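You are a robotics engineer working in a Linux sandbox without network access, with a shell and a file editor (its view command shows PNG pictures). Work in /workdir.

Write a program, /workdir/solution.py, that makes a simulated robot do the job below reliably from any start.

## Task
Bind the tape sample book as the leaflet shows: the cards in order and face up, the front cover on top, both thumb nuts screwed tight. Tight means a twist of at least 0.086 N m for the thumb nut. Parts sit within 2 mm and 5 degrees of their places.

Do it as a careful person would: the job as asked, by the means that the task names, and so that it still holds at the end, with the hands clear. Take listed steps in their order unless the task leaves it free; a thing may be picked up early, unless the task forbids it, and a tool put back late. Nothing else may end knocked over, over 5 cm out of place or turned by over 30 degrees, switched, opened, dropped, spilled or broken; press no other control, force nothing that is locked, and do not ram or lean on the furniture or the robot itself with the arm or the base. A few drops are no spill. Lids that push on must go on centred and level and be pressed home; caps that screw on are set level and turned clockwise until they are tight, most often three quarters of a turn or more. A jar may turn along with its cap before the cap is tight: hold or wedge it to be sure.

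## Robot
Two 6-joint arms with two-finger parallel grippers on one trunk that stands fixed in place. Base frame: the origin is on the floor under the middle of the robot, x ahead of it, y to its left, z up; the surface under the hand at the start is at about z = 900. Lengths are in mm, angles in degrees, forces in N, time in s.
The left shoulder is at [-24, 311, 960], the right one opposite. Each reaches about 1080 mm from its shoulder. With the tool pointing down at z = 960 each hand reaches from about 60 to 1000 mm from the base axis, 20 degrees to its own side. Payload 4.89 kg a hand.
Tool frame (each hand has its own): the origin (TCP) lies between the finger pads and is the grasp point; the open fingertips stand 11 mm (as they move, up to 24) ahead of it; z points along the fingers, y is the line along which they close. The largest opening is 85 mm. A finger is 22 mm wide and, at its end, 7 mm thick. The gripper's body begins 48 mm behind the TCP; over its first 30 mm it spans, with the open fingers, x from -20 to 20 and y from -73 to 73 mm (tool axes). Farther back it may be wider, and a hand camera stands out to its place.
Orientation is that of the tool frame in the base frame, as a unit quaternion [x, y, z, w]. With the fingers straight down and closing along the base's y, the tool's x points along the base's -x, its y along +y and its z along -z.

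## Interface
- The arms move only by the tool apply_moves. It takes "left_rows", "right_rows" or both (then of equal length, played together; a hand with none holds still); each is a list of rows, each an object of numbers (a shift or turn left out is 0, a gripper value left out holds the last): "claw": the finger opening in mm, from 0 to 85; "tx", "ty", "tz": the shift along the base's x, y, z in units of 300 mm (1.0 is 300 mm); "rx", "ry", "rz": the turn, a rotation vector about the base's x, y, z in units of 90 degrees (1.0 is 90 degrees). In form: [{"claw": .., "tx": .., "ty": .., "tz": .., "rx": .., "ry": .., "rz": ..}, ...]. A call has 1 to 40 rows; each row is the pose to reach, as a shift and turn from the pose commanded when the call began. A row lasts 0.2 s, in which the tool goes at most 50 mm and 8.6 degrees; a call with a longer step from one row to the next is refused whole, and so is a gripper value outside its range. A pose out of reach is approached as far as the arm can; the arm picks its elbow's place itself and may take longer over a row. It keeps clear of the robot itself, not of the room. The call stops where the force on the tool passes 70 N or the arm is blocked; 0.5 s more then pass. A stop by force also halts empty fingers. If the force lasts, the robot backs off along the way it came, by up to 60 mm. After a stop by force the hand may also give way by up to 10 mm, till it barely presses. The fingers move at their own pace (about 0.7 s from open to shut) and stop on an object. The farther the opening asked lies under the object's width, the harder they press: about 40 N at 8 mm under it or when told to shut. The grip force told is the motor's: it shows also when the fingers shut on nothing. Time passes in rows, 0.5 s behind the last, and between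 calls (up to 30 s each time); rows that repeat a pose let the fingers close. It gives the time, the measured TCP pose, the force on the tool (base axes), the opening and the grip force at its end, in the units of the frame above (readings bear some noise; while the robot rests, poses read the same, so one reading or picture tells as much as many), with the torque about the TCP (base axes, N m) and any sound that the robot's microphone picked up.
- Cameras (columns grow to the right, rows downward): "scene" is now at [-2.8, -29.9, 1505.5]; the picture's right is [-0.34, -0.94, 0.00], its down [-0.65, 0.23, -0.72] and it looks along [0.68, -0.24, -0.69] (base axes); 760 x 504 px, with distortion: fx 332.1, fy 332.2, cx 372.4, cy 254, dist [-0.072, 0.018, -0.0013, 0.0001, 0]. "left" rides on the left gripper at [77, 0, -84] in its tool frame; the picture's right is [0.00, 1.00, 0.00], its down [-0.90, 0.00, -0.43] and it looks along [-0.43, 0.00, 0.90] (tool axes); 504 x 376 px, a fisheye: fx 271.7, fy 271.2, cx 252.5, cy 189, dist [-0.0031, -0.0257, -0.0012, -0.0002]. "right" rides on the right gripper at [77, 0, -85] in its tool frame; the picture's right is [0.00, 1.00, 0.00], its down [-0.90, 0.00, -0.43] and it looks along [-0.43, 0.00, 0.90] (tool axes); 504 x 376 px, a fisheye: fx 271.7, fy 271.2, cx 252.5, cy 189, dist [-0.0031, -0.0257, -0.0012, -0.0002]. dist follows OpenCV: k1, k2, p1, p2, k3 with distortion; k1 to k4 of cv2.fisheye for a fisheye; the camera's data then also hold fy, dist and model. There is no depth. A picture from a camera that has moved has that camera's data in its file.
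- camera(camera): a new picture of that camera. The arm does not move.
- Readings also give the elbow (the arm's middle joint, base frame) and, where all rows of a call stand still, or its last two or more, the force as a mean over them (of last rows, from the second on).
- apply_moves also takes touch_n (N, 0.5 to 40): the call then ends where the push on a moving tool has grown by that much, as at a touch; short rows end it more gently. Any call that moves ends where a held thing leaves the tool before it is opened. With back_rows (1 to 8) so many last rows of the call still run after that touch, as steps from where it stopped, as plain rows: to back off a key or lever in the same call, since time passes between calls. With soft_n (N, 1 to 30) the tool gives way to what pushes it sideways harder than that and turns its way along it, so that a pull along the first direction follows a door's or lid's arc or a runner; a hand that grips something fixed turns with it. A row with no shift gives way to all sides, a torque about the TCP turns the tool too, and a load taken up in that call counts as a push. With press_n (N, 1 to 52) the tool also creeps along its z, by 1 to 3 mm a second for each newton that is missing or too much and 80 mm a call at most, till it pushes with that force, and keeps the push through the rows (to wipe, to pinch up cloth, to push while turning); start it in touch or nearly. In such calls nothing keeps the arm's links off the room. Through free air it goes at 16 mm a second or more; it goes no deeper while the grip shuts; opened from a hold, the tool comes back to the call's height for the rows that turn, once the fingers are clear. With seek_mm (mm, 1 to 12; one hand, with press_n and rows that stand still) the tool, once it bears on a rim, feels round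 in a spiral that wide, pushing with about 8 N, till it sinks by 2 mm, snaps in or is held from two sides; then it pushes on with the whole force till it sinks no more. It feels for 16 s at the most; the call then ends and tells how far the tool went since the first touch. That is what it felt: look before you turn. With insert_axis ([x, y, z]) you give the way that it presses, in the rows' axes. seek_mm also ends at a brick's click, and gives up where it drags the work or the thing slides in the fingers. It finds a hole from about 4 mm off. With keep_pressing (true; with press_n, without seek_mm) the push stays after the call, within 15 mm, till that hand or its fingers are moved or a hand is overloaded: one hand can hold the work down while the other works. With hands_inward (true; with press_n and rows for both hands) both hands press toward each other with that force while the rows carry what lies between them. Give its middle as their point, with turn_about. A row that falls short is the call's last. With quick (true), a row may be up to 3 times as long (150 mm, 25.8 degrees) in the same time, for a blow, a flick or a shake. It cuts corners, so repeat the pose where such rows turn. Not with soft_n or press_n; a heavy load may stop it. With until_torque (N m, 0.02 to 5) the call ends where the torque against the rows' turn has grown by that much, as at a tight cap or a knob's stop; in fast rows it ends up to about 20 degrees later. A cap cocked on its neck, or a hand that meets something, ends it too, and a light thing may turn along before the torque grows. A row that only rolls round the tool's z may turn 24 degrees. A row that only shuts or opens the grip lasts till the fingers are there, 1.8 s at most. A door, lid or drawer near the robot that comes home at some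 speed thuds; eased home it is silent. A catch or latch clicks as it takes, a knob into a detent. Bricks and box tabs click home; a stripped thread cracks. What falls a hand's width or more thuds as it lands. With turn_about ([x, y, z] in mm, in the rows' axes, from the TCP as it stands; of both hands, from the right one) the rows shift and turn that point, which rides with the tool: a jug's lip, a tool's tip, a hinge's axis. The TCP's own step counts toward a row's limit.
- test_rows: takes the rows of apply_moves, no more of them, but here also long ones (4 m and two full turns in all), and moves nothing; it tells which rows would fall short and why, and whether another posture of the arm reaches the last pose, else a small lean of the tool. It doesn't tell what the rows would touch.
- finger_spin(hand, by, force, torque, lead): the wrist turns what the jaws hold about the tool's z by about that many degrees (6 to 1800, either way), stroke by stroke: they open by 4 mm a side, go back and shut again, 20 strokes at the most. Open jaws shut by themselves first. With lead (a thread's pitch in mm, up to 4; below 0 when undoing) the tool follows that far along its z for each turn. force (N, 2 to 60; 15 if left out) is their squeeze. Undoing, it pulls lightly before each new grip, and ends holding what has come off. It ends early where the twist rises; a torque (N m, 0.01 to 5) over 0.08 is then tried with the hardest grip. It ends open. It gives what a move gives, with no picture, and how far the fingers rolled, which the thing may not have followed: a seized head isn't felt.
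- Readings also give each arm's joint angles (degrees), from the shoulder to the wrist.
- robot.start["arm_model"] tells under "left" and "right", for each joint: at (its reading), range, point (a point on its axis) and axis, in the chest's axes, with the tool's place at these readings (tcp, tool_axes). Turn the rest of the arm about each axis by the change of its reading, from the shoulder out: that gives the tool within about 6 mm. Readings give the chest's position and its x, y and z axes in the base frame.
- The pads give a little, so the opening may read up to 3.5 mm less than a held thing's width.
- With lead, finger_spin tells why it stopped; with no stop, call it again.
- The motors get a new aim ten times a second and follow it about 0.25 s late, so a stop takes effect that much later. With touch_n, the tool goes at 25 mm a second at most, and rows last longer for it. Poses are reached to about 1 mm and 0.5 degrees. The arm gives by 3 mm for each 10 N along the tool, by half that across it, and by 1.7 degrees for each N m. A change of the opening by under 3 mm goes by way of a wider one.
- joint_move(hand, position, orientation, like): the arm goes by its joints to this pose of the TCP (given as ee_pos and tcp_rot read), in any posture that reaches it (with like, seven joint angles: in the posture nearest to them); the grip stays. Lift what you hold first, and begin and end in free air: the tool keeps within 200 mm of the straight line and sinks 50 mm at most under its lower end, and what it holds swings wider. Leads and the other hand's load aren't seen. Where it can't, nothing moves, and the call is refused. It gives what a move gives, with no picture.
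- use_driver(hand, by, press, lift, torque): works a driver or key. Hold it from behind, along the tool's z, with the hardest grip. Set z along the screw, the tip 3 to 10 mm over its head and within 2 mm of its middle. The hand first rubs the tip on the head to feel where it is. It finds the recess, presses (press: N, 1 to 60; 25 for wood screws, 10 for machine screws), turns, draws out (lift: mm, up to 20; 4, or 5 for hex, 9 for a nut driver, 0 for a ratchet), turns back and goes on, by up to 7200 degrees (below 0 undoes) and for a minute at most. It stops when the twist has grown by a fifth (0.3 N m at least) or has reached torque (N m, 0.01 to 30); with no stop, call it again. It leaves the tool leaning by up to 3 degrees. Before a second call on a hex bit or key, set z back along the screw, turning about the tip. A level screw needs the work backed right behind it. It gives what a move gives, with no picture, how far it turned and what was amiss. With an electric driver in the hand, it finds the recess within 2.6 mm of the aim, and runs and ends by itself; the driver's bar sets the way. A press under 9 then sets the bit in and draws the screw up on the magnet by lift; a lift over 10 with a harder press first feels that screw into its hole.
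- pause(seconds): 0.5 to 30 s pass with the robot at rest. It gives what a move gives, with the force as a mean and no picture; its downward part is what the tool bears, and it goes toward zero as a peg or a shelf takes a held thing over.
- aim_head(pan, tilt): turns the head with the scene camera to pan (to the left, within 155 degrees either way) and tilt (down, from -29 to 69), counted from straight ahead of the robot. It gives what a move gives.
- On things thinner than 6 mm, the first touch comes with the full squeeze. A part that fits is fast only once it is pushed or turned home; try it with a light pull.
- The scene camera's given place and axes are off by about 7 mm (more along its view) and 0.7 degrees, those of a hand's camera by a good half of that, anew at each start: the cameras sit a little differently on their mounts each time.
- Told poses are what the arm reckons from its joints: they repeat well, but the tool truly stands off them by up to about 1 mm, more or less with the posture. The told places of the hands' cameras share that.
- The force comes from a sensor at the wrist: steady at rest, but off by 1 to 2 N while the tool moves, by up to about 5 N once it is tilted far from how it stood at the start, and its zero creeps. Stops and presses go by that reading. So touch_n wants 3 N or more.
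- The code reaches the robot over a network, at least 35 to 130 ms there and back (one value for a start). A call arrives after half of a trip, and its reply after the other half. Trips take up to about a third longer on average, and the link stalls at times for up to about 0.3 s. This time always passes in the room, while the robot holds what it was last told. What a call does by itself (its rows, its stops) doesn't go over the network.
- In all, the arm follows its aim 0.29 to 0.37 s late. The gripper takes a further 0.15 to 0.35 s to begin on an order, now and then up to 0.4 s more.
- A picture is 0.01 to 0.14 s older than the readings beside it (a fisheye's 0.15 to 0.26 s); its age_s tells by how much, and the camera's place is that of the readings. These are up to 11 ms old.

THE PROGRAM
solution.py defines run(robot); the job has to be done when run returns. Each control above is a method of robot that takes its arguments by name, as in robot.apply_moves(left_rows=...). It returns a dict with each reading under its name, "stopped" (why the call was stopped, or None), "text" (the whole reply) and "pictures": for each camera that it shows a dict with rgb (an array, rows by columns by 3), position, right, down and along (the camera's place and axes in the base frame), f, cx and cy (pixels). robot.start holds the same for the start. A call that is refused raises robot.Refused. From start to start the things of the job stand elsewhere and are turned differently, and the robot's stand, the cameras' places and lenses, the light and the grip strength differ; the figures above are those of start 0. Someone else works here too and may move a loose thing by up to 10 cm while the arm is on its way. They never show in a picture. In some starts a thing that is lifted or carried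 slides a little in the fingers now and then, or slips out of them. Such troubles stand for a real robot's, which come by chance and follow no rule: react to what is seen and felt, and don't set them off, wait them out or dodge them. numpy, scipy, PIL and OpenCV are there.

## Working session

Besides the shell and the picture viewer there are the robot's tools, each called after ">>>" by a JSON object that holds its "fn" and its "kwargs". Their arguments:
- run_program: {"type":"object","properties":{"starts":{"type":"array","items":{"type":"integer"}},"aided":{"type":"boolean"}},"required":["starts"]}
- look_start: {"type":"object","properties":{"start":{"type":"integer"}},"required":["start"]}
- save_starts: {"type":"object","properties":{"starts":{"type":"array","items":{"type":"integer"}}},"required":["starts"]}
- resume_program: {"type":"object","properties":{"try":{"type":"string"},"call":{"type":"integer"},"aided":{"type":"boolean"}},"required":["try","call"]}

Start 0 reads:
time_s: 0.0
left_ee_pos: [388.2, -0.6, 1182.9]
left_tcp_rot: [0.0, 1.0, 0.0, 0.0]
left_ft_force: [0.0, 0.0, 0.0]
left_moment: [0.0, 0.0, 0.0]
left_grip_width: 85.3
left_finger_force: 0.1
left_joint angles: [37.5, 3.6, 0.0, 80.5, 84.0, 90.0, 37.5]
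left_elbow: [77.0, 397.9, 1384.0]
right_ee_pos: [535.7, -438.8, 1191.1]
right_tcp_rot: [0.0, 1.0, 0.0, 0.0]
right_ft_force: [0.0, 0.0, 0.0]
right_moment: [0.0, 0.0, 0.0]
right_grip_width: 85.3
right_finger_force: 0.1
right_joint angles: [-18.6, -4.3, 0.0, 87.1, 82.8, 90.0, -18.6]
right_elbow: [31.9, -403.1, 1384.0]
chest position: [-0.1, -0.0, 960.0]
chest axes: [[1.0, 0.0, 0.0], [0.0, 1.0, 0.0], [0.0, 0.0, 1.0]]
head pan, tilt: [-19.8, 43.6]
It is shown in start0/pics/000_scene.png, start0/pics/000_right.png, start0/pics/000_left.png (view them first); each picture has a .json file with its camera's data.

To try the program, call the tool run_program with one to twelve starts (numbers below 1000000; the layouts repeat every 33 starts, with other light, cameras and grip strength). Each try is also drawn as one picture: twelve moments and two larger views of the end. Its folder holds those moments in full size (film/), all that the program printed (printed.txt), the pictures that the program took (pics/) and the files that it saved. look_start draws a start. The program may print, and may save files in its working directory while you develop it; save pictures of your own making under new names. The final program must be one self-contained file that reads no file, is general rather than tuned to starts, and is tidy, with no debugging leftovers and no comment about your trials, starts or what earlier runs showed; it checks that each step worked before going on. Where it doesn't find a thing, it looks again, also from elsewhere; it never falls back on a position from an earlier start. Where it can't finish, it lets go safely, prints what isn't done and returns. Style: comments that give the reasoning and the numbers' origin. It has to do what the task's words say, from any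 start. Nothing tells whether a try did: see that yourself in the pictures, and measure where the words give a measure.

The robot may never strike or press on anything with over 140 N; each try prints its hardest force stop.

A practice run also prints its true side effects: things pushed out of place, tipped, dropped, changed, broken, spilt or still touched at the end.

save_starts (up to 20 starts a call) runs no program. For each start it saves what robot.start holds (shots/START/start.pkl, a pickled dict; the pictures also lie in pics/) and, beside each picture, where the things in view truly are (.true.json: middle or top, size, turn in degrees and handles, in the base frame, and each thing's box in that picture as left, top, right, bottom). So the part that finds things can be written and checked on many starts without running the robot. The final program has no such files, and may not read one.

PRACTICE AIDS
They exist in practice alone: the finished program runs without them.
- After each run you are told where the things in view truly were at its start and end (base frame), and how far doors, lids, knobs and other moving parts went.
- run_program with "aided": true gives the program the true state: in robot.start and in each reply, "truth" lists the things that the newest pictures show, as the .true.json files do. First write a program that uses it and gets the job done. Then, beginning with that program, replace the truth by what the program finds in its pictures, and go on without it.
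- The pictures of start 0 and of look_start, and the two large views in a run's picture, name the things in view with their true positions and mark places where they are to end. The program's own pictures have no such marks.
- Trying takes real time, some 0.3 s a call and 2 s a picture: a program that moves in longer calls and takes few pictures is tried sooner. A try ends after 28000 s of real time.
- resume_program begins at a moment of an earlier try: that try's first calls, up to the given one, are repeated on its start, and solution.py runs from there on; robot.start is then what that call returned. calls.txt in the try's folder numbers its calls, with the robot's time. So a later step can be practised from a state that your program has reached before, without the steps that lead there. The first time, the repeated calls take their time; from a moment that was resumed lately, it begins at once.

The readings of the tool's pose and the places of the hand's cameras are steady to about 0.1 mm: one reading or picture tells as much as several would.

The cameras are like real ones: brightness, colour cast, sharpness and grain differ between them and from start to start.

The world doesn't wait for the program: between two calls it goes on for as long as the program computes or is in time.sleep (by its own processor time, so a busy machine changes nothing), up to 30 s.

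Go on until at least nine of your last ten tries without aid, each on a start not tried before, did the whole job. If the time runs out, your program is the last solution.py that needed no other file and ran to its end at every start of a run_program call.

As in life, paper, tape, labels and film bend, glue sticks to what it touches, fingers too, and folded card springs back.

```bash
cd /workdir; ls -laR . | head -50; cat start0/pics/*.json; nproc; free -g; python3 -c "import cv2, numpy, scipy; print(cv2.__version__, numpy.__version__, scipy.__version__)"
```

```text
.:
total 16
drwxr-xr-x  4 agent agent 4096 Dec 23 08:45 .
drwxr-xr-x 22 root  root  4096 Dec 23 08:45 ..
drwxr-xr-x  2 agent agent 4096 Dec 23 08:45 pics
drwxr-xr-x  3 agent agent 4096 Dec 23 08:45 start0

./pics:
total 8
drwxr-xr-x 2 agent agent 4096 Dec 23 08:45 .
drwxr-xr-x 4 agent agent 4096 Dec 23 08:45 ..

./start0:
total 12
drwxr-xr-x 3 agent agent 4096 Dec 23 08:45 .
drwxr-xr-x 4 agent agent 4096 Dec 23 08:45 ..
drwxr-xr-x 2 agent agent 4096 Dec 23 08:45 pics

./start0/pics:
total 1120
drwxr-xr-x 2 agent agent   4096 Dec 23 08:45 .
drwxr-xr-x 3 agent agent   4096 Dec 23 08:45 ..
-rw-r--r-- 1 agent agent    268 Jan  1  1970 000_left.json
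-rw-r--r-- 1 agent agent 292491 Jan  1  1970 000_left.png
-rw-r--r-- 1 agent agent    272 Jan  1  1970 000_right.json
-rw-r--r-- 1 agent agent 292363 Jan  1  1970 000_right.png
-rw-r--r-- 1 agent agent    272 Jan  1  1970 000_scene.json
-rw-r--r-- 1 agent agent 534777 Jan  1  1970 000_scene.png
{"position": [311.2, 0.7, 1267.2], "right": [0.0005, 1.0, 0.0003], "down": [0.9025, -0.0006, 0.4306], "along": [0.4306, -0.0, -0.9025], "f": 271.7, "cx": 252.5, "cy": 189.0, "fy": 271.2, "dist": [-0.0031, -0.0257, -0.0012, -0.0002], "model": "fisheye", "age_s": 0.234}{"position": [458.7, -437.5, 1275.4], "right": [0.0007, 1.0, 0.0007], "down": [0.9024, -0.001, 0.4308], "along": [0.4308, 0.0002, -0.9024], "f": 271.7, "cx": 252.5, "cy": 189.0, "fy": 271.2, "dist": [-0.0031, -0.0257, -0.0012, -0.0002], "model": "fisheye", "age_s": 0.171}{"position": [-2.8, -29.9, 1505.5], "right": [-0.3382, -0.9411, 0.0], "down": [-0.6487, 0.2331, -0.7245], "along": [0.6818, -0.245, -0.6893], "f": 332.1, "cx": 372.4, "cy": 254.0, "fy": 332.2, "dist": [-0.072, 0.018, -0.0013, 0.0001, 0], "model": "radial", "age_s": 0.014}2
               total        used        free      shared  buff/cache   available
Mem:               3           0           3           0           0           3
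Swap:              0           0           0
4.12.0 2.3.5 1.16.1
```

View /workdir/start0/pics/000_scene.png

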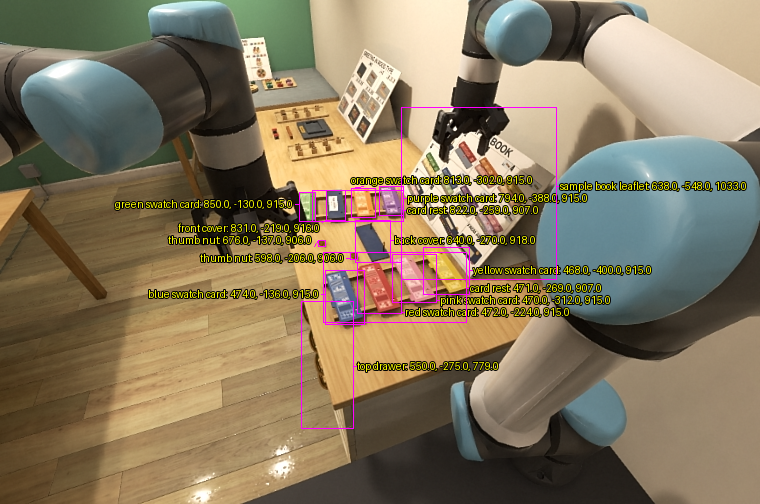

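View /workdir/start0/pics/000_right.png

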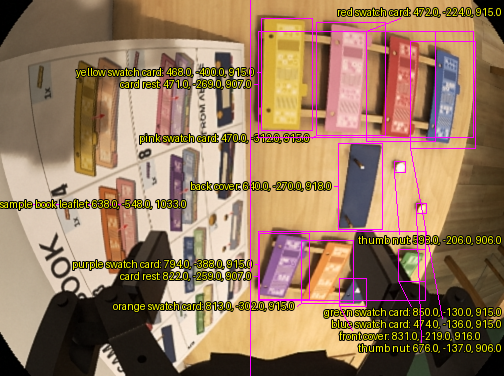

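View /workdir/start0/pics/000_left.png

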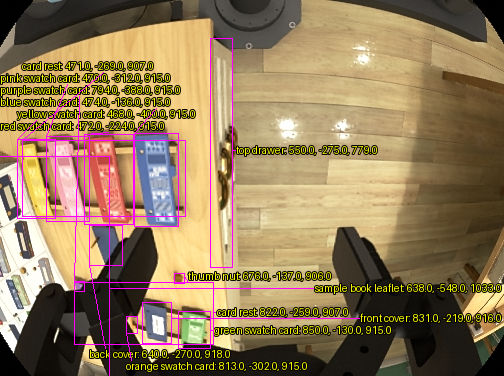

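>>> {"fn": "save_starts", "kwargs": {"starts": [0,1,2,3,4,5,6,7,8,9,10,11,12,13,14,15,16,17,18,19]}}

```text
shots/0: start.pkl, pics/000_scene.true.json, pics/000_right.true.json, pics/000_left.true.json
shots/1: start.pkl, pics/000_scene.true.json, pics/000_right.true.json, pics/000_left.true.json
shots/2: start.pkl, pics/000_scene.true.json, pics/000_right.true.json, pics/000_left.true.json
shots/3: start.pkl, pics/000_scene.true.json, pics/000_right.true.json, pics/000_left.true.json
shots/4: start.pkl, pics/000_scene.true.json, pics/000_right.true.json, pics/000_left.true.json
shots/5: start.pkl, pics/000_scene.true.json, pics/000_right.true.json, pics/000_left.true.json
shots/6: start.pkl, pics/000_scene.true.json, pics/000_right.true.json, pics/000_left.true.json
shots/7: start.pkl, pics/000_scene.true.json, pics/000_right.true.json, pics/000_left.true.json
shots/8: start.pkl, pics/000_scene.true.json, pics/000_right.true.json, pics/000_left.true.json
shots/9: start.pkl, pics/000_scene.true.json, pics/000_right.true.json, pics/000_left.true.json
shots/10: start.pkl, pics/000_scene.true.json, pics/000_right.true.json, pics/000_left.true.json
shots/11: start.pkl, pics/000_scene.true.json, pics/000_right.true.json, pics/000_left.true.json
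shots/12: start.pkl, pics/000_scene.true.json, pics/000_right.true.json, pics/000_left.true.json
shots/13: start.pkl, pics/000_scene.true.json, pics/000_right.true.json, pics/000_left.true.json
shots/14: start.pkl, pics/000_scene.true.json, pics/000_right.true.json, pics/000_left.true.json
shots/15: start.pkl, pics/000_scene.true.json, pics/000_right.true.json, pics/000_left.true.json
shots/16: start.pkl, pics/000_scene.true.json, pics/000_right.true.json, pics/000_left.true.json
shots/17: start.pkl, pics/000_scene.true.json, pics/000_right.true.json, pics/000_left.true.json
shots/18: start.pkl, pics/000_scene.true.json, pics/000_right.true.json, pics/000_left.true.json
shots/19: start.pkl, pics/000_scene.true.json, pics/000_right.true.json, pics/000_left.true.json
```

>>> {"fn": "look_start", "kwargs": {"start": 1}}

```text
time_s: 0.0
left_ee_pos: [387.9, 11.7, 1242.6]
left_tcp_rot: [0.0, 1.0, 0.0, 0.0]
left_ft_force: [0.0, 0.0, 0.0]
left_moment: [0.0, 0.0, 0.0]
left_grip_width: 85.1
left_finger_force: 0.1
left_joint angles: [36.4, 3.7, 0.0, 71.5, 75.2, 90.0, 36.4]
left_elbow: [77.9, 398.2, 1384.0]
right_ee_pos: [466.0, -560.6, 1172.2]
right_tcp_rot: [0.0, 1.0, -0.001, 0.002]
right_ft_force: [0.0, 0.0, 0.0]
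right_moment: [0.0, 0.0, 0.0]
right_grip_width: 85.1
right_finger_force: 0.0
right_joint angles: [-37.3, -11.2, 0.0, 95.8, 84.8, 89.9, -37.3]
right_elbow: [-2.1, -364.1, 1377.1]
chest position: [-0.1, -0.1, 960.0]
chest axes: [[1.0, -0.0002, 0.0], [0.0002, 1.0, 0.0], [0.0, 0.0, 1.0]]
head pan, tilt: [-29.5, 42.0]
pictures: runs/002_start1/pics/000_scene.png, runs/002_start1/pics/000_right.png, runs/002_start1/pics/000_left.png
```

```bash
cd /workdir; ls -R shots/0 runs; cat shots/0/pics/000_scene.true.json; echo; python3 -c "
import pickle
d=pickle.load(open('shots/0/start.pkl','rb'))
for k,v in d.items():
    if k=='pictures':
        for c,p in v.items(): print(c,{a:(b if a!='rgb' else b.shape) for a,b in p.items()})
    else: print(k,repr(v))
"
```

```text
runs:
002_start1

runs/002_start1:
pics

runs/002_start1/pics:
000_left.json
000_left.png
000_right.json
000_right.png
000_scene.json
000_scene.png

shots/0:
pics
start.pkl

shots/0/pics:
000_left.json
000_left.png
000_left.true.json
000_right.json
000_right.png
000_right.true.json
000_scene.json
000_scene.png
000_scene.true.json
{"time_s": 0.0, "things": [{"name": "back cover", "centre": [640.0, -270.0, 918.0], "size": [150.0, 52.0, 37.0], "yaw": 180.0, "tilt": 0, "foot_top_z": [900.0, 937.0], "box": [355, 220, 390, 262]}, {"name": "red swatch card", "centre": [472.0, -224.0, 915.0], "size": [150.0, 59.0, 3.0], "yaw": 179.0, "tilt": 0, "foot_top_z": [914.0, 917.0], "box": [357, 262, 401, 313]}, {"name": "orange swatch card", "centre": [813.0, -302.0, 915.0], "size": [150.0, 59.0, 3.0], "yaw": 168.0, "tilt": 0, "foot_top_z": [914.0, 917.0], "box": [351, 188, 375, 217]}, {"name": "yellow swatch card", "centre": [468.0, -400.0, 915.0], "size": [150.0, 59.0, 3.0], "yaw": 179.0, "tilt": 0, "foot_top_z": [914.0, 917.0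], "box": [423, 247, 469, 294]}, {"name": "green swatch card", "centre": [850.0, -130.0, 915.0], "size": [150.0, 59.0, 3.0], "yaw": 168.0, "tilt": 0, "foot_top_z": [914.0, 917.0], "box": [299, 192, 315, 221]}, {"name": "blue swatch card", "centre": [474.0, -136.0, 915.0], "size": [150.0, 59.0, 3.0], "yaw": 179.0, "tilt": 0, "foot_top_z": [914.0, 917.0], "box": [325, 270, 364, 324]}, {"name": "purple swatch card", "centre": [794.0, -388.0, 915.0], "size": [150.0, 59.0, 3.0], "yaw": 168.0, "tilt": 0, "foot_top_z": [914.0, 917.0], "box": [379, 186, 403, 215]}, {"name": "pink swatch card", "centre": [470.0, -312.0, 915.0], "size": [150.0, 59.0, 3.0], "yaw": 179.0, "tilt": 0, "foot_top_z": [914.0, 917.0], "box": [392, 254, 436, 302]}, {"name": "front cover", "centre": [831.0, -219.0, 916.0], "size": [150.0, 52.0, 4.0], "yaw": 168.0, "tilt": 0, "foot_top_z": [914.0, 918.0], "box": [326, 190, 345, 220]}, {"name": "thumb nut", "centre": [598.0, -206.0, 906.0], "size": [18.0, 18.0, 12.0], "yaw": 157.0, "tilt": 0, "foot_top_z": [900.0, 912.0], "box": [350, 252, 357, 259]}, {"name": "thumb nut", "centre": [676.0, -137.0, 906.0], "size": [18.0, 18.0, 12.0], "yaw": 100.0, "tilt": 0, "foot_top_z": [900.0, 912.0], "box": [318, 240, 325, 246]}, {"name": "sample book leaflet", "centre": [638.0, -548.0, 1033.0], "size": [420.0, 193.0, 265.0], "yaw": -180.0, "tilt": 0, "foot_top_z": [900.0, 1165.0], "box": [401, 107, 556, 279]}, {"name": "card rest", "centre": [471.0, -269.0, 907.0], "size": [114.0, 330.0, 14.0], "yaw": 179.0, "tilt": 0, "foot_top_z": [900.0, 914.0], "box": [323, 252, 466, 322]}, {"name": "card rest", "centre": [822.0, -259.0, 907.0], "size": [114.0, 330.0, 14.0], "yaw": 168.0, "tilt": 0, "foot_top_z": [900.0, 914.0], "box": [312, 190, 403, 221]}, {"name": "top drawer", "centre":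 [550.0, -275.0, 779.0], "handles": [[550.0, -44.0, 795.0]], "moves": "slides", "axis": [0.0, 1.0, 0.0], "now": 0.0, "shut_open": [0.0, 475.0], "box": [301, 301, 353, 428]}]}
stopped None
text 'time_s: 0.0\nleft_ee_pos: [388.2, -0.6, 1182.9]\nleft_tcp_rot: [0.0, 1.0, 0.0, 0.0]\nleft_ft_force: [0.0, 0.0, 0.0]\nleft_moment: [0.0, 0.0, 0.0]\nleft_grip_width: 85.3\nleft_finger_force: 0.1\nleft_joint angles: [37.5, 3.6, 0.0, 80.5, 84.0, 90.0, 37.5]\nleft_elbow: [77.0, 397.9, 1384.0]\nright_ee_pos: [535.7, -438.8, 1191.1]\nright_tcp_rot: [0.0, 1.0, 0.0, 0.0]\nright_ft_force: [0.0, 0.0, 0.0]\nright_moment: [0.0, 0.0, 0.0]\nright_grip_width: 85.3\nright_finger_force: 0.1\nright_joint angles: [-18.6, -4.3, 0.0, 87.1, 82.8, 90.0, -18.6]\nright_elbow: [31.9, -403.1, 1384.0]\nchest position: [-0.1, -0.0, 960.0]\nchest axes: [[1.0, 0.0, 0.0], [0.0, 1.0, 0.0], [0.0, 0.0, 1.0]]\nhead pan, tilt: [-19.8, 43.6]'
time_s 0.0
left_ee_pos [388.2, -0.6, 1182.9]
left_tcp_rot [0.0, 1.0, 0.0, 0.0]
left_ft_force [0.0, 0.0, 0.0]
left_moment [0.0, 0.0, 0.0]
left_grip_width 85.3
left_finger_force 0.1
left_joint angles [37.5, 3.6, 0.0, 80.5, 84.0, 90.0, 37.5]
left_elbow [77.0, 397.9, 1384.0]
right_ee_pos [535.7, -438.8, 1191.1]
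right_tcp_rot [0.0, 1.0, 0.0, 0.0]
right_ft_force [0.0, 0.0, 0.0]
right_moment [0.0, 0.0, 0.0]
right_grip_width 85.3
right_finger_force 0.1
right_joint angles [-18.6, -4.3, 0.0, 87.1, 82.8, 90.0, -18.6]
right_elbow [31.9, -403.1, 1384.0]
chest position [-0.1, -0.0, 960.0]
chest axes [[1.0, 0.0, 0.0], [0.0, 1.0, 0.0], [0.0, 0.0, 1.0]]
head pan, tilt [-19.8, 43.6]
scene {'position': array([  -2.8,  -29.9, 1505.5]), 'right': array([-0.3382, -0.9411,  0.    ]), 'down': array([-0.6487,  0.2331, -0.7245]), 'along': array([ 0.6818, -0.245 , -0.6893]), 'f': 332.1, 'cx': 372.4, 'cy': 254.0, 'fy': 332.2, 'dist': array([-0.072 ,  0.018 , -0.0013,  0.0001,  0.    ]), 'model': 'radial', 'age_s': 0.014, 'rgb': (504, 760, 3)}
right {'position': array([ 458.7, -437.5, 1275.4]), 'right': array([7.e-04, 1.e+00, 7.e-04]), 'down': array([ 0.9024, -0.001 ,  0.4308]), 'along': array([ 4.308e-01,  2.000e-04, -9.024e-01]), 'f': 271.7, 'cx': 252.5, 'cy': 189.0, 'fy': 271.2, 'dist': array([-0.0031, -0.0257, -0.0012, -0.0002]), 'model': 'fisheye', 'age_s': 0.171, 'rgb': (376, 504, 3)}
left {'position': array([3.1120e+02, 7.0000e-01, 1.2672e+03]), 'right': array([5.e-04, 1.e+00, 3.e-04]), 'down': array([ 9.025e-01, -6.000e-04,  4.306e-01]), 'along': array([ 0.4306, -0.    , -0.9025]), 'f': 271.7, 'cx': 252.5, 'cy': 189.0, 'fy': 271.2, 'dist': array([-0.0031, -0.0257, -0.0012, -0.0002]), 'model': 'fisheye', 'age_s': 0.234, 'rgb': (376, 504, 3)}
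arm_model {'left': {'at': [37.51, 3.58, 0.0, 80.45, 84.04, 89.99, 37.48], 'range': [[-170.0, 170.0], [-95.0, 112.0], [0.0, 0.0], [2.0, 164.0], [-66.0, 273.0], [-170.0, 170.0], [-175.0, 175.0]], 'point': [[60.0, 420.0, 0.0], [-24.0, 310.5, 0.0], [-24.0, 310.5, 0.0], [76.8, 398.3, 424.2], [386.0, 160.9, 465.0], [308.7, 60.2, 465.0], [388.1, -0.7, 365.0]], 'axis': [[0.0, 0.0, -1.0], [0.6089, 0.7933, 0.0], [0.0, 0.0, 0.0], [0.6089, 0.7933, 0.0], [-0.6089, -0.7933, 0.0], [0.7933, -0.6089, 0.0002], [-0.0001, 0.0002, 1.0]], 'slides': [False, False, False, False, False, False, False], 'tcp': [388.1, -0.8, 222.9], 'tool_axes': [[-1.0, 0.0004, -0.0001], [0.0004, 1.0, -0.0002], [0.0001, -0.0002, -1.0]]}, 'right': {'at': [-18.6, -4.33, 0.0, 87.09, 82.78, 90.01, -18.57], 'range': [[-170.0, 170.0], [-95.0, 112.0], [0.0, 0.0], [2.0, 164.0], [-66.0, 273.0], [-170.0, 170.0], [-175.0, 175.0]], 'point': [[60.0, -420.0, 0.0], [104.0, -289.2, 0.0], [104.0, -289.2, 0.0], [31.8, -403.1, 423.8], [400.4, -527.2, 473.2], [440.9, -406.8, 473.2], [535.7, -438.7, 373.2]], 'axis': [[0.0, 0.0, 1.0], [0.319, 0.9478, 0.0], [0.0, 0.0, 0.0], [0.319, 0.9478, 0.0], [-0.319, -0.9478, 0.0], [-0.9478, 0.319, -0.0003], [0.0003, -0.0002, -1.0]], 'slides': [False, False, False, False, False, False, False], 'tcp': [535.8, -438.8, 231.2], 'tool_axes': [[-1.0, 0.0006, -0.0003], [0.0006, 1.0, -0.0002], [0.0003, -0.0002, -1.0]]}}
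```

View /workdir/runs/002_start1/pics/000_scene.png

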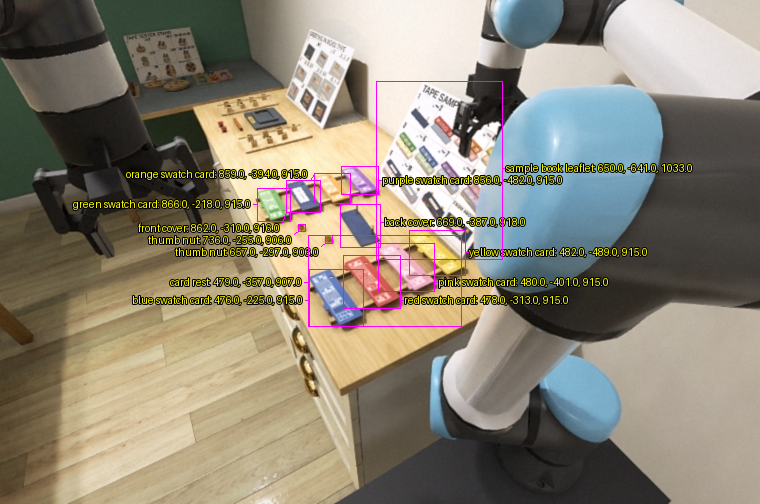

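>>> {"fn": "save_starts", "kwargs": {"starts": [20,21,22,23,24,25,26,27,28,29,30,31,32]}}

```text
shots/20: start.pkl, pics/000_scene.true.json, pics/000_right.true.json, pics/000_left.true.json
shots/21: start.pkl, pics/000_scene.true.json, pics/000_right.true.json, pics/000_left.true.json
shots/22: start.pkl, pics/000_scene.true.json, pics/000_right.true.json, pics/000_left.true.json
shots/23: start.pkl, pics/000_scene.true.json, pics/000_right.true.json, pics/000_left.true.json
shots/24: start.pkl, pics/000_scene.true.json, pics/000_right.true.json, pics/000_left.true.json
shots/25: start.pkl, pics/000_scene.true.json, pics/000_right.true.json, pics/000_left.true.json
shots/26: start.pkl, pics/000_scene.true.json, pics/000_right.true.json, pics/000_left.true.json
shots/27: start.pkl, pics/000_scene.true.json, pics/000_right.true.json, pics/000_left.true.json
shots/28: start.pkl, pics/000_scene.true.json, pics/000_right.true.json, pics/000_left.true.json
shots/29: start.pkl, pics/000_scene.true.json, pics/000_right.true.json, pics/000_left.true.json
shots/30: start.pkl, pics/000_scene.true.json, pics/000_right.true.json, pics/000_left.true.json
shots/31: start.pkl, pics/000_scene.true.json, pics/000_right.true.json, pics/000_left.true.json
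shots/32: start.pkl, pics/000_scene.true.json, pics/000_right.true.json, pics/000_left.true.json
```

```bash
cd /workdir; cat > lay.py <<'E'
import json,pickle,glob
for s in range(33):
    th={}
    allt=[]
    for c in ['scene','right','left']:
        try: d=json.load(open(f'shots/{s}/pics/000_{c}.true.json'))
        except: continue
        for t in d['things']:
            k=(t['name'],tuple(t['centre']))
            th[k]=t
    d=pickle.load(open(f'shots/{s}/start.pkl','rb'))
    print('==',s,'L',d['left_ee_pos'],'R',d['right_ee_pos'],d['head pan, tilt'],d['chest position'])
    print('   '+' | '.join(f"{k[0].replace(' swatch card','')} {t['centre'][0]:.0f},{t['centre'][1]:.0f},{t['centre'][2]:.0f} y{t.get('yaw')}" for k,t in sorted(th.items())))
E
python3 lay.py
```

```text
== 0 L [388.2, -0.6, 1182.9] R [535.7, -438.8, 1191.1] [-19.8, 43.6] [-0.1, -0.0, 960.0]
   back cover 640,-270,918 y180.0 | blue 474,-136,915 y179.0 | card rest 471,-269,907 y179.0 | card rest 822,-259,907 y168.0 | front cover 831,-219,916 y168.0 | green 850,-130,915 y168.0 | orange 813,-302,915 y168.0 | pink 470,-312,915 y179.0 | purple 794,-388,915 y168.0 | red 472,-224,915 y179.0 | sample book leaflet 638,-548,1033 y-180.0 | thumb nut 598,-206,906 y157.0 | thumb nut 676,-137,906 y100.0 | top drawer 550,-275,779 yNone | yellow 468,-400,915 y179.0
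== 1 L [387.9, 11.7, 1242.6] R [466.0, -560.6, 1172.2] [-29.5, 42.0] [-0.1, -0.1, 960.0]
   back cover 669,-387,918 y175.0 | blue 476,-225,915 y-179.0 | card rest 479,-357,907 y-179.0 | front cover 862,-310,916 y178.0 | green 866,-218,915 y178.0 | orange 859,-394,915 y178.0 | pink 480,-401,915 y-179.0 | purple 856,-482,915 y178.0 | red 478,-313,915 y-179.0 | sample book leaflet 650,-641,1033 y179.0 | thumb nut 657,-297,906 y164.0 | thumb nut 736,-255,906 y164.0 | yellow 482,-489,915 y-179.0
== 2 L [385.3, 42.9, 1204.8] R [553.1, -487.4, 1132.6] [-23.2, 46.8] [-0.1, 0.0, 960.1]
   back cover 649,-310,918 y143.0 | blue 367,-136,915 y173.0 | card rest 351,-267,907 y173.0 | card rest 860,-259,907 y-179.0 | front cover 860,-218,916 y-179.0 | green 858,-126,915 y-179.0 | orange 861,-302,915 y-179.0 | pink 346,-310,915 y173.0 | purple 862,-390,915 y-179.0 | red 356,-223,915 y173.0 | sample book leaflet 656,-542,1033 y-179.0 | thumb nut 614,-124,906 y149.0 | thumb nut 742,-210,906 y-74.0 | top drawer 550,-275,779 yNone | yellow 335,-398,915 y173.0
== 3 L [470.3, 62.4, 1152.1] R [417.4, -374.7, 1161.4] [-17.5, 44.3] [-0.0, 0.1, 960.0]
   back cover 682,-274,918 y-71.0 | blue 467,-115,915 y-179.0 | card rest 470,-248,907 y-179.0 | front cover 838,-214,916 y-179.0 | green 836,-123,915 y-179.0 | orange 839,-299,915 y-179.0 | pink 471,-291,915 y-179.0 | purple 841,-387,915 y-179.0 | red 469,-203,915 y-179.0 | sample book leaflet 629,-548,1033 y180.0 | thumb nut 590,-234,906 y165.0 | thumb nut 667,-131,906 y-19.0 | top drawer 550,-275,779 yNone | yellow 474,-379,915 y-179.0
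== 4 L [387.3, -28.0, 1195.4] R [434.5, -466.0, 1146.9] [-28.2, 42.9] [-0.1, -0.1, 960.0]
   back cover 645,-362,918 y173.0 | blue 449,-218,915 y174.0 | card rest 436,-350,907 y174.0 | front cover 853,-312,916 y171.0 | green 868,-221,915 y171.0 | orange 840,-395,915 y171.0 | pink 431,-393,915 y174.0 | purple 825,-482,915 y171.0 | red 440,-306,915 y174.0 | sample book leaflet 640,-644,1033 y180.0 | thumb nut 577,-248,906 y-179.0 | thumb nut 656,-232,906 y-172.0 | top drawer 550,-375,779 yNone | yellow 422,-481,915 y174.0
== 5 L [388.5, -8.5, 1224.6] R [228.4, -313.9, 1203.8] [-29.4, 46.7] [0.1, 0.0, 960.2]
   back cover 629,-400,918 y173.0 | blue 325,-225,915 y-174.0 | card rest 339,-357,907 y-174.0 | front cover 827,-300,916 y-178.0 | green 824,-209,915 y-178.0 | orange 830,-385,915 y-178.0 | pink 343,-400,915 y-174.0 | purple 834,-473,915 y-178.0 | red 334,-313,915 y-174.0 | thumb nut 442,-329,906 y169.0 | thumb nut 514,-339,906 y-175.0 | yellow 352,-488,915 y-174.0
== 6 L [474.2, 21.9, 1156.0] R [392.0, -400.8, 1233.0] [-22.7, 45.4] [0.1, 0.0, 959.8]
   back cover 673,-270,918 y-153.0 | blue 403,-124,915 y173.0 | card rest 387,-255,907 y173.0 | front cover 904,-204,916 y177.0 | green 908,-113,915 y177.0 | orange 900,-289,915 y177.0 | pink 382,-299,915 y173.0 | purple 896,-377,915 y177.0 | red 393,-211,915 y173.0 | sample book leaflet 640,-544,1033 y180.0 | thumb nut 566,-218,906 y24.0 | thumb nut 708,-165,906 y28.0 | yellow 372,-386,915 y173.0
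== 7 L [387.0, -29.5, 1238.9] R [314.6, -355.1, 1150.7] [-30.4, 47.4] [-0.1, -0.0, 960.2]
   back cover 594,-460,918 y166.0 | blue 299,-259,915 y-171.0 | card rest 320,-390,907 y-171.0 | front cover 815,-343,916 y178.0 | green 818,-252,915 y178.0 | orange 811,-427,915 y178.0 | pink 326,-433,915 y-171.0 | purple 808,-515,915 y178.0 | red 313,-346,915 y-171.0 | thumb nut 506,-318,906 y-78.0 | thumb nut 633,-314,906 y164.0 | top drawer 500,-425,779 yNone | yellow 340,-520,915 y-171.0
== 8 L [388.0, 7.7, 1222.1] R [387.7, -404.6, 1188.7] [-21.7, 46.7] [0.0, 0.1, 960.0]
   back cover 581,-307,918 y-6.0 | blue 369,-124,915 y-175.0 | card rest 380,-256,907 y-175.0 | front cover 826,-202,916 y-171.0 | green 812,-112,915 y-171.0 | orange 839,-285,915 y-171.0 | pink 384,-299,915 y-175.0 | purple 853,-372,915 y-171.0 | red 376,-212,915 y-175.0 | sample book leaflet 640,-544,1033 y180.0 | thumb nut 565,-134,906 y-165.0 | thumb nut 620,-204,906 y-143.0 | yellow 392,-387,915 y-175.0
== 9 L [467.8, 77.9, 1195.9] R [498.7, -518.8, 1198.3] [-21.0, 44.2] [0.2, -0.0, 960.1]
   back cover 620,-298,918 y163.0 | blue 452,-126,915 y176.0 | card rest 441,-258,907 y176.0 | front cover 847,-207,916 y165.0 | green 870,-119,915 y165.0 | orange 825,-289,915 y165.0 | pink 438,-301,915 y176.0 | purple 802,-374,915 y165.0 | red 445,-214,915 y176.0 | sample book leaflet 645,-550,1033 y-179.0 | thumb nut 626,-118,906 y-34.0 | thumb nut 678,-124,906 y161.0 | yellow 431,-389,915 y176.0
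== 10 L [474.5, -1.2, 1135.3] R [464.8, -492.6, 1216.2] [-28.4, 44.4] [0.0, 0.1, 960.0]
   back cover 643,-324,918 y-173.0 | blue 387,-224,915 y178.0 | card rest 384,-357,907 y178.0 | front cover 868,-311,916 y168.0 | green 888,-222,915 y168.0 | orange 850,-393,915 y168.0 | pink 383,-400,915 y178.0 | purple 831,-479,915 y168.0 | red 385,-312,915 y178.0 | sample book leaflet 628,-643,1033 y178.0 | thumb nut 490,-351,906 y-149.0 | thumb nut 707,-234,906 y154.0 | yellow 380,-488,915 y178.0
== 11 L [386.2, 39.7, 1230.3] R [583.5, -449.3, 1134.5] [-23.2, 45.9] [-0.1, 0.0, 960.0]
   back cover 689,-294,918 y-175.0 | blue 431,-117,915 y-167.0 | card rest 461,-246,907 y-167.0 | card rest 866,-235,907 y176.0 | front cover 868,-194,916 y176.0 | green 874,-103,915 y176.0 | orange 863,-279,915 y176.0 | pink 471,-288,915 y-167.0 | purple 858,-367,915 y176.0 | red 451,-203,915 y-167.0 | sample book leaflet 676,-542,1033 y-180.0 | thumb nut 634,-193,906 y156.0 | thumb nut 723,-179,906 y-30.0 | top drawer 600,-275,779 yNone | yellow 491,-374,915 y-167.0
== 12 L [471.4, -54.0, 1136.0] R [395.1, -397.4, 1220.6] [-33.9, 43.9] [0.1, -0.2, 960.0]
   back cover 613,-363,918 y-148.0 | blue 456,-219,915 y168.0 | card rest 430,-348,907 y168.0 | front cover 810,-318,916 y-174.0 | green 801,-227,915 y-174.0 | orange 818,-402,915 y-174.0 | pink 421,-391,915 y168.0 | purple 826,-490,915 y-174.0 | red 439,-305,915 y168.0 | sample book leaflet 627,-646,1033 y-179.0 | thumb nut 578,-239,906 y178.0 | thumb nut 686,-249,906 y-94.0 | yellow 403,-477,915 y168.0
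== 13 L [467.9, 76.9, 1179.1] R [554.6, -399.7, 1152.2] [-27.4, 47.2] [-0.0, 0.0, 960.0]
   back cover 672,-247,918 y175.0 | blue 373,-118,915 y176.0 | card rest 363,-250,907 y176.0 | card rest 896,-259,907 y171.0 | front cover 902,-219,916 y171.0 | green 916,-128,915 y171.0 | orange 889,-302,915 y171.0 | pink 360,-294,915 y176.0 | purple 876,-389,915 y171.0 | red 366,-206,915 y176.0 | sample book leaflet 640,-544,1033 y180.0 | thumb nut 715,-156,906 y139.0 | thumb nut 783,-204,906 y-85.0 | top drawer 550,-275,779 yNone | yellow 353,-381,915 y176.0
== 14 L [382.7, -66.2, 1194.9] R [468.4, -523.3, 1207.1] [-30.7, 45.2] [0.1, 0.0, 960.1]
   back cover 624,-401,918 y-172.0 | blue 341,-269,915 y-168.0 | card rest 368,-399,907 y-168.0 | front cover 877,-358,916 y169.0 | green 893,-268,915 y169.0 | orange 861,-441,915 y169.0 | pink 376,-442,915 y-168.0 | purple 845,-528,915 y169.0 | red 359,-356,915 y-168.0 | sample book leaflet 640,-694,1033 y180.0 | thumb nut 561,-291,906 y171.0 | thumb nut 741,-306,906 y-169.0 | top drawer 550,-425,779 yNone | yellow 394,-528,915 y-168.0
== 15 L [471.9, 45.1, 1135.2] R [424.9, -365.7, 1241.5] [-24.5, 46.9] [0.1, 0.0, 959.8]
   back cover 574,-358,918 y176.0 | blue 339,-153,915 y-179.0 | card rest 342,-286,907 y-179.0 | front cover 870,-253,916 y-179.0 | green 869,-162,915 y-179.0 | orange 871,-338,915 y-179.0 | pink 343,-329,915 y-179.0 | purple 872,-426,915 y-179.0 | red 341,-241,915 y-179.0 | sample book leaflet 614,-597,1033 y179.0 | thumb nut 568,-258,906 y150.0 | thumb nut 635,-257,906 y180.0 | yellow 345,-417,915 y-179.0
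== 16 L [387.9, 11.7, 1191.5] R [439.0, -479.4, 1234.3] [-22.1, 44.5] [-0.0, 0.0, 960.0]
   back cover 671,-320,918 y174.0 | blue 413,-168,915 y177.0 | card rest 405,-300,907 y177.0 | front cover 912,-255,916 y172.0 | green 925,-164,915 y172.0 | orange 900,-339,915 y172.0 | pink 403,-344,915 y177.0 | purple 888,-426,915 y172.0 | red 408,-256,915 y177.0 | sample book leaflet 610,-591,1033 y179.0 | thumb nut 536,-205,906 y143.0 | thumb nut 653,-181,906 y167.0 | yellow 398,-432,915 y177.0
== 17 L [473.9, -12.4, 1137.9] R [420.9, -370.2, 1223.3] [-27.2, 45.7] [0.0, 0.1, 959.9]
   back cover 630,-298,918 y171.0 | blue 418,-164,915 y-169.0 | card rest 443,-294,907 y-169.0 | front cover 815,-270,916 y-178.0 | green 812,-179,915 y-178.0 | orange 818,-355,915 y-178.0 | pink 451,-337,915 y-169.0 | purple 821,-443,915 y-178.0 | red 435,-250,915 y-169.0 | sample book leaflet 629,-601,1033 y-179.0 | thumb nut 563,-205,906 y-175.0 | thumb nut 663,-218,906 y-25.0 | yellow 468,-423,915 y-169.0
== 18 L [385.9, 37.3, 1231.7] R [516.0, -425.0, 1153.3] [-28.9, 47.8] [-0.2, -0.1, 959.8]
   back cover 609,-275,918 y-178.0 | blue 320,-176,915 y-178.0 | card rest 324,-308,907 y-178.0 | card rest 858,-294,907 y178.0 | front cover 860,-253,916 y178.0 | green 864,-161,915 y178.0 | orange 856,-337,915 y178.0 | pink 325,-351,915 y-178.0 | purple 853,-425,915 y178.0 | red 322,-263,915 y-178.0 | sample book leaflet 567,-593,1033 y180.0 | thumb nut 533,-197,906 y-3.0 | thumb nut 576,-185,906 y-128.0 | top drawer 500,-325,779 yNone | yellow 328,-439,915 y-178.0
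== 19 L [385.5, 46.7, 1187.4] R [496.8, -427.7, 1197.2] [-29.0, 46.9] [-0.1, -0.1, 959.9]
   back cover 599,-316,918 y-175.0 | blue 389,-156,915 y-176.0 | card rest 399,-289,907 y-176.0 | front cover 876,-259,916 y179.0 | green 877,-168,915 y179.0 | orange 874,-344,915 y179.0 | pink 402,-332,915 y-176.0 | purple 873,-432,915 y179.0 | red 396,-244,915 y-176.0 | sample book leaflet 648,-593,1033 y178.0 | thumb nut 631,-189,906 y164.0 | thumb nut 723,-241,906 y-150.0 | top drawer 550,-325,779 yNone | yellow 409,-420,915 y-176.0
== 20 L [388.2, 9.7, 1194.6] R [551.2, -463.9, 1188.3] [-26.7, 44.6] [-0.1, -0.1, 959.9]
   back cover 613,-316,918 y-154.0 | blue 407,-156,915 y-178.0 | card rest 412,-288,907 y-178.0 | front cover 908,-255,916 y180.0 | green 908,-163,915 y180.0 | orange 908,-339,915 y180.0 | pink 414,-332,915 y-178.0 | purple 908,-427,915 y180.0 | red 411,-244,915 y-178.0 | sample book leaflet 624,-589,1033 y-180.0 | thumb nut 662,-233,906 y145.0 | thumb nut 676,-164,906 y175.0 | top drawer 550,-325,779 yNone | yellow 417,-420,915 y-178.0
== 21 L [474.4, 2.4, 1165.5] R [440.8, -417.3, 1207.8] [-18.2, 43.3] [0.0, 0.1, 960.1]
   back cover 686,-304,918 y174.0 | blue 456,-121,915 y-168.0 | card rest 484,-250,907 y-168.0 | front cover 924,-201,916 y-179.0 | green 923,-110,915 y-179.0 | orange 926,-286,915 y-179.0 | pink 493,-293,915 y-168.0 | purple 927,-373,915 y-179.0 | red 474,-207,915 y-168.0 | sample book leaflet 690,-544,1033 y180.0 | thumb nut 644,-225,906 y-163.0 | thumb nut 786,-243,906 y-176.0 | yellow 512,-379,915 y-168.0
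== 22 L [469.4, 64.2, 1154.9] R [559.8, -442.9, 1150.8] [-28.0, 42.9] [-0.0, -0.0, 959.9]
   back cover 721,-319,918 y-170.0 | blue 533,-170,915 y167.0 | card rest 504,-299,907 y167.0 | card rest 892,-298,907 y178.0 | front cover 894,-257,916 y178.0 | green 897,-166,915 y178.0 | orange 891,-342,915 y178.0 | pink 495,-342,915 y167.0 | purple 888,-430,915 y178.0 | red 514,-256,915 y167.0 | sample book leaflet 689,-588,1033 y180.0 | thumb nut 649,-254,906 y171.0 | thumb nut 772,-231,906 y77.0 | top drawer 600,-325,779 yNone | yellow 476,-427,915 y167.0
== 23 L [383.9, 55.3, 1219.3] R [414.0, -437.6, 1227.9] [-24.0, 45.7] [0.1, -0.0, 960.0]
   back cover 657,-332,918 y-123.0 | blue 440,-121,915 y179.0 | card rest 437,-254,907 y179.0 | front cover 865,-218,916 y168.0 | green 884,-128,915 y168.0 | orange 847,-300,915 y168.0 | pink 436,-297,915 y179.0 | purple 829,-386,915 y168.0 | red 438,-209,915 y179.0 | sample book leaflet 622,-549,1033 y180.0 | thumb nut 542,-284,906 y-145.0 | thumb nut 629,-143,906 y157.0 | yellow 433,-385,915 y179.0
== 24 L [474.1, 14.1, 1174.8] R [488.8, -479.6, 1135.3] [-27.1, 42.1] [0.1, -0.0, 960.1]
   back cover 661,-369,918 y-146.0 | blue 475,-225,915 y172.0 | card rest 457,-356,907 y172.0 | front cover 939,-312,916 y162.0 | green 967,-225,915 y162.0 | orange 912,-392,915 y162.0 | pink 451,-399,915 y172.0 | purple 884,-476,915 y162.0 | red 463,-312,915 y172.0 | sample book leaflet 665,-646,1033 y-179.0 | thumb nut 748,-228,906 y-161.0 | thumb nut 763,-267,906 y-152.0 | top drawer 600,-375,779 yNone | yellow 440,-486,915 y172.0
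== 25 L [474.4, -5.0, 1135.3] R [472.1, -403.2, 1191.0] [-23.7, 45.9] [0.0, -0.1, 960.0]
   back cover 627,-233,918 y-4.0 | blue 379,-141,915 y174.0 | card rest 366,-273,907 y174.0 | front cover 913,-216,916 y174.0 | green 923,-125,915 y174.0 | orange 904,-300,915 y174.0 | pink 362,-317,915 y174.0 | purple 894,-387,915 y174.0 | red 371,-229,915 y174.0 | sample book leaflet 687,-549,1033 y-180.0 | thumb nut 483,-277,906 y-169.0 | thumb nut 766,-232,906 y-153.0 | top drawer 550,-275,779 yNone | yellow 353,-404,915 y174.0
== 26 L [474.4, 4.8, 1173.4] R [464.9, -408.7, 1240.1] [-21.9, 43.8] [-0.0, -0.1, 960.0]
   back cover 684,-305,918 y-171.0 | blue 457,-169,915 y-174.0 | card rest 472,-301,907 y-174.0 | front cover 880,-260,916 y175.0 | green 889,-169,915 y175.0 | orange 872,-344,915 y175.0 | pink 477,-344,915 y-174.0 | purple 864,-432,915 y175.0 | red 467,-257,915 y-174.0 | sample book leaflet 697,-596,1033 y180.0 | thumb nut 614,-191,906 y-172.0 | thumb nut 675,-185,906 y-151.0 | yellow 487,-432,915 y-174.0
== 27 L [470.6, -58.4, 1144.8] R [391.3, -401.3, 1203.9] [-32.4, 44.2] [-0.0, -0.1, 959.8]
   back cover 641,-393,918 y20.0 | blue 427,-227,915 y174.0 | card rest 413,-358,907 y174.0 | front cover 817,-304,916 y-173.0 | green 806,-213,915 y-173.0 | orange 827,-388,915 y-173.0 | pink 408,-402,915 y174.0 | purple 838,-475,915 y-173.0 | red 418,-314,915 y174.0 | sample book leaflet 611,-650,1033 y179.0 | thumb nut 604,-203,906 y27.0 | thumb nut 610,-315,906 y-154.0 | top drawer 500,-375,779 yNone | yellow 398,-489,915 y174.0
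== 28 L [473.6, 27.8, 1144.4] R [460.8, -419.4, 1202.3] [-20.6, 44.1] [0.2, 0.0, 960.0]
   back cover 671,-258,918 y-154.0 | blue 470,-107,915 y-179.0 | card rest 472,-239,907 y-179.0 | front cover 875,-215,916 y166.0 | green 897,-126,915 y166.0 | orange 855,-297,915 y166.0 | pink 472,-283,915 y-179.0 | purple 835,-383,915 y166.0 | red 471,-195,915 y-179.0 | sample book leaflet 649,-548,1033 y-180.0 | thumb nut 642,-142,906 y156.0 | thumb nut 734,-152,906 y155.0 | yellow 473,-371,915 y-179.0
== 29 L [385.7, -44.0, 1193.4] R [375.5, -416.5, 1189.2] [-36.6, 44.9] [-0.3, 0.0, 959.9]
   back cover 621,-394,918 y14.0 | blue 355,-266,915 y169.0 | card rest 329,-396,907 y169.0 | front cover 815,-363,916 y-173.0 | green 804,-272,915 y-173.0 | orange 825,-447,915 y-173.0 | pink 321,-439,915 y169.0 | purple 836,-534,915 y-173.0 | red 338,-352,915 y169.0 | sample book leaflet 590,-694,1033 y180.0 | thumb nut 578,-289,906 y43.0 | thumb nut 647,-314,906 y177.0 | top drawer 500,-425,779 yNone | yellow 303,-525,915 y169.0
== 30 L [474.1, 7.4, 1158.9] R [472.1, -406.1, 1211.8] [-27.4, 42.3] [-0.0, 0.0, 959.9]
   back cover 647,-336,918 y97.0 | blue 533,-173,915 y167.0 | card rest 503,-302,907 y167.0 | front cover 839,-265,916 y-174.0 | green 831,-174,915 y-174.0 | orange 848,-349,915 y-174.0 | pink 493,-345,915 y167.0 | purple 856,-436,915 y-174.0 | red 513,-259,915 y167.0 | sample book leaflet 679,-599,1033 y-179.0 | thumb nut 719,-278,906 y-104.0 | thumb nut 732,-320,906 y-150.0 | yellow 473,-430,915 y167.0
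== 31 L [383.8, 57.0, 1213.7] R [440.3, -431.2, 1237.1] [-21.4, 43.0] [-0.1, -0.0, 960.0]
   back cover 720,-293,918 y-154.0 | blue 478,-134,915 y176.0 | card rest 468,-266,907 y176.0 | front cover 897,-195,916 y-178.0 | green 894,-104,915 y-178.0 | orange 900,-280,915 y-178.0 | pink 465,-309,915 y176.0 | purple 904,-368,915 y-178.0 | red 471,-222,915 y176.0 | sample book leaflet 668,-549,1033 y180.0 | thumb nut 577,-200,906 y55.0 | thumb nut 722,-129,906 y-161.0 | yellow 459,-397,915 y176.0
== 32 L [474.2, 20.6, 1149.4] R [380.0, -412.5, 1238.9] [-26.7, 47.0] [0.1, 0.1, 960.0]
   back cover 559,-380,918 y-16.0 | blue 342,-151,915 y-179.0 | card rest 344,-284,907 y-179.0 | front cover 868,-256,916 y-176.0 | green 862,-164,915 y-176.0 | orange 873,-340,915 y-176.0 | pink 345,-327,915 y-179.0 | purple 879,-428,915 y-176.0 | red 343,-239,915 y-179.0 | sample book leaflet 590,-594,1033 y180.0 | thumb nut 471,-197,906 y-95.0 | thumb nut 585,-215,906 y-167.0 | yellow 346,-415,915 y-179.0
```

```bash
cd /workdir; python3 -c "
import cv2,numpy as np
ims=[cv2.imread(f'shots/{s}/pics/000_scene.png') for s in [0,2,3,5,7,30]]
cv2.imwrite('pics/m.png',np.vstack([np.hstack(ims[i:i+2]) for i in (0,2,4)]))
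ims=[cv2.resize(cv2.imread(f'shots/{s}/pics/000_right.png'),None,fx=1.5,fy=1.5,interpolation=cv2.INTER_CUBIC) for s in [0,2,3,5,7,30]]
cv2.imwrite('pics/m2.png',np.vstack([np.hstack(ims[i:i+2]) for i in (0,2,4)]))
"
```

```text
(no output)
```

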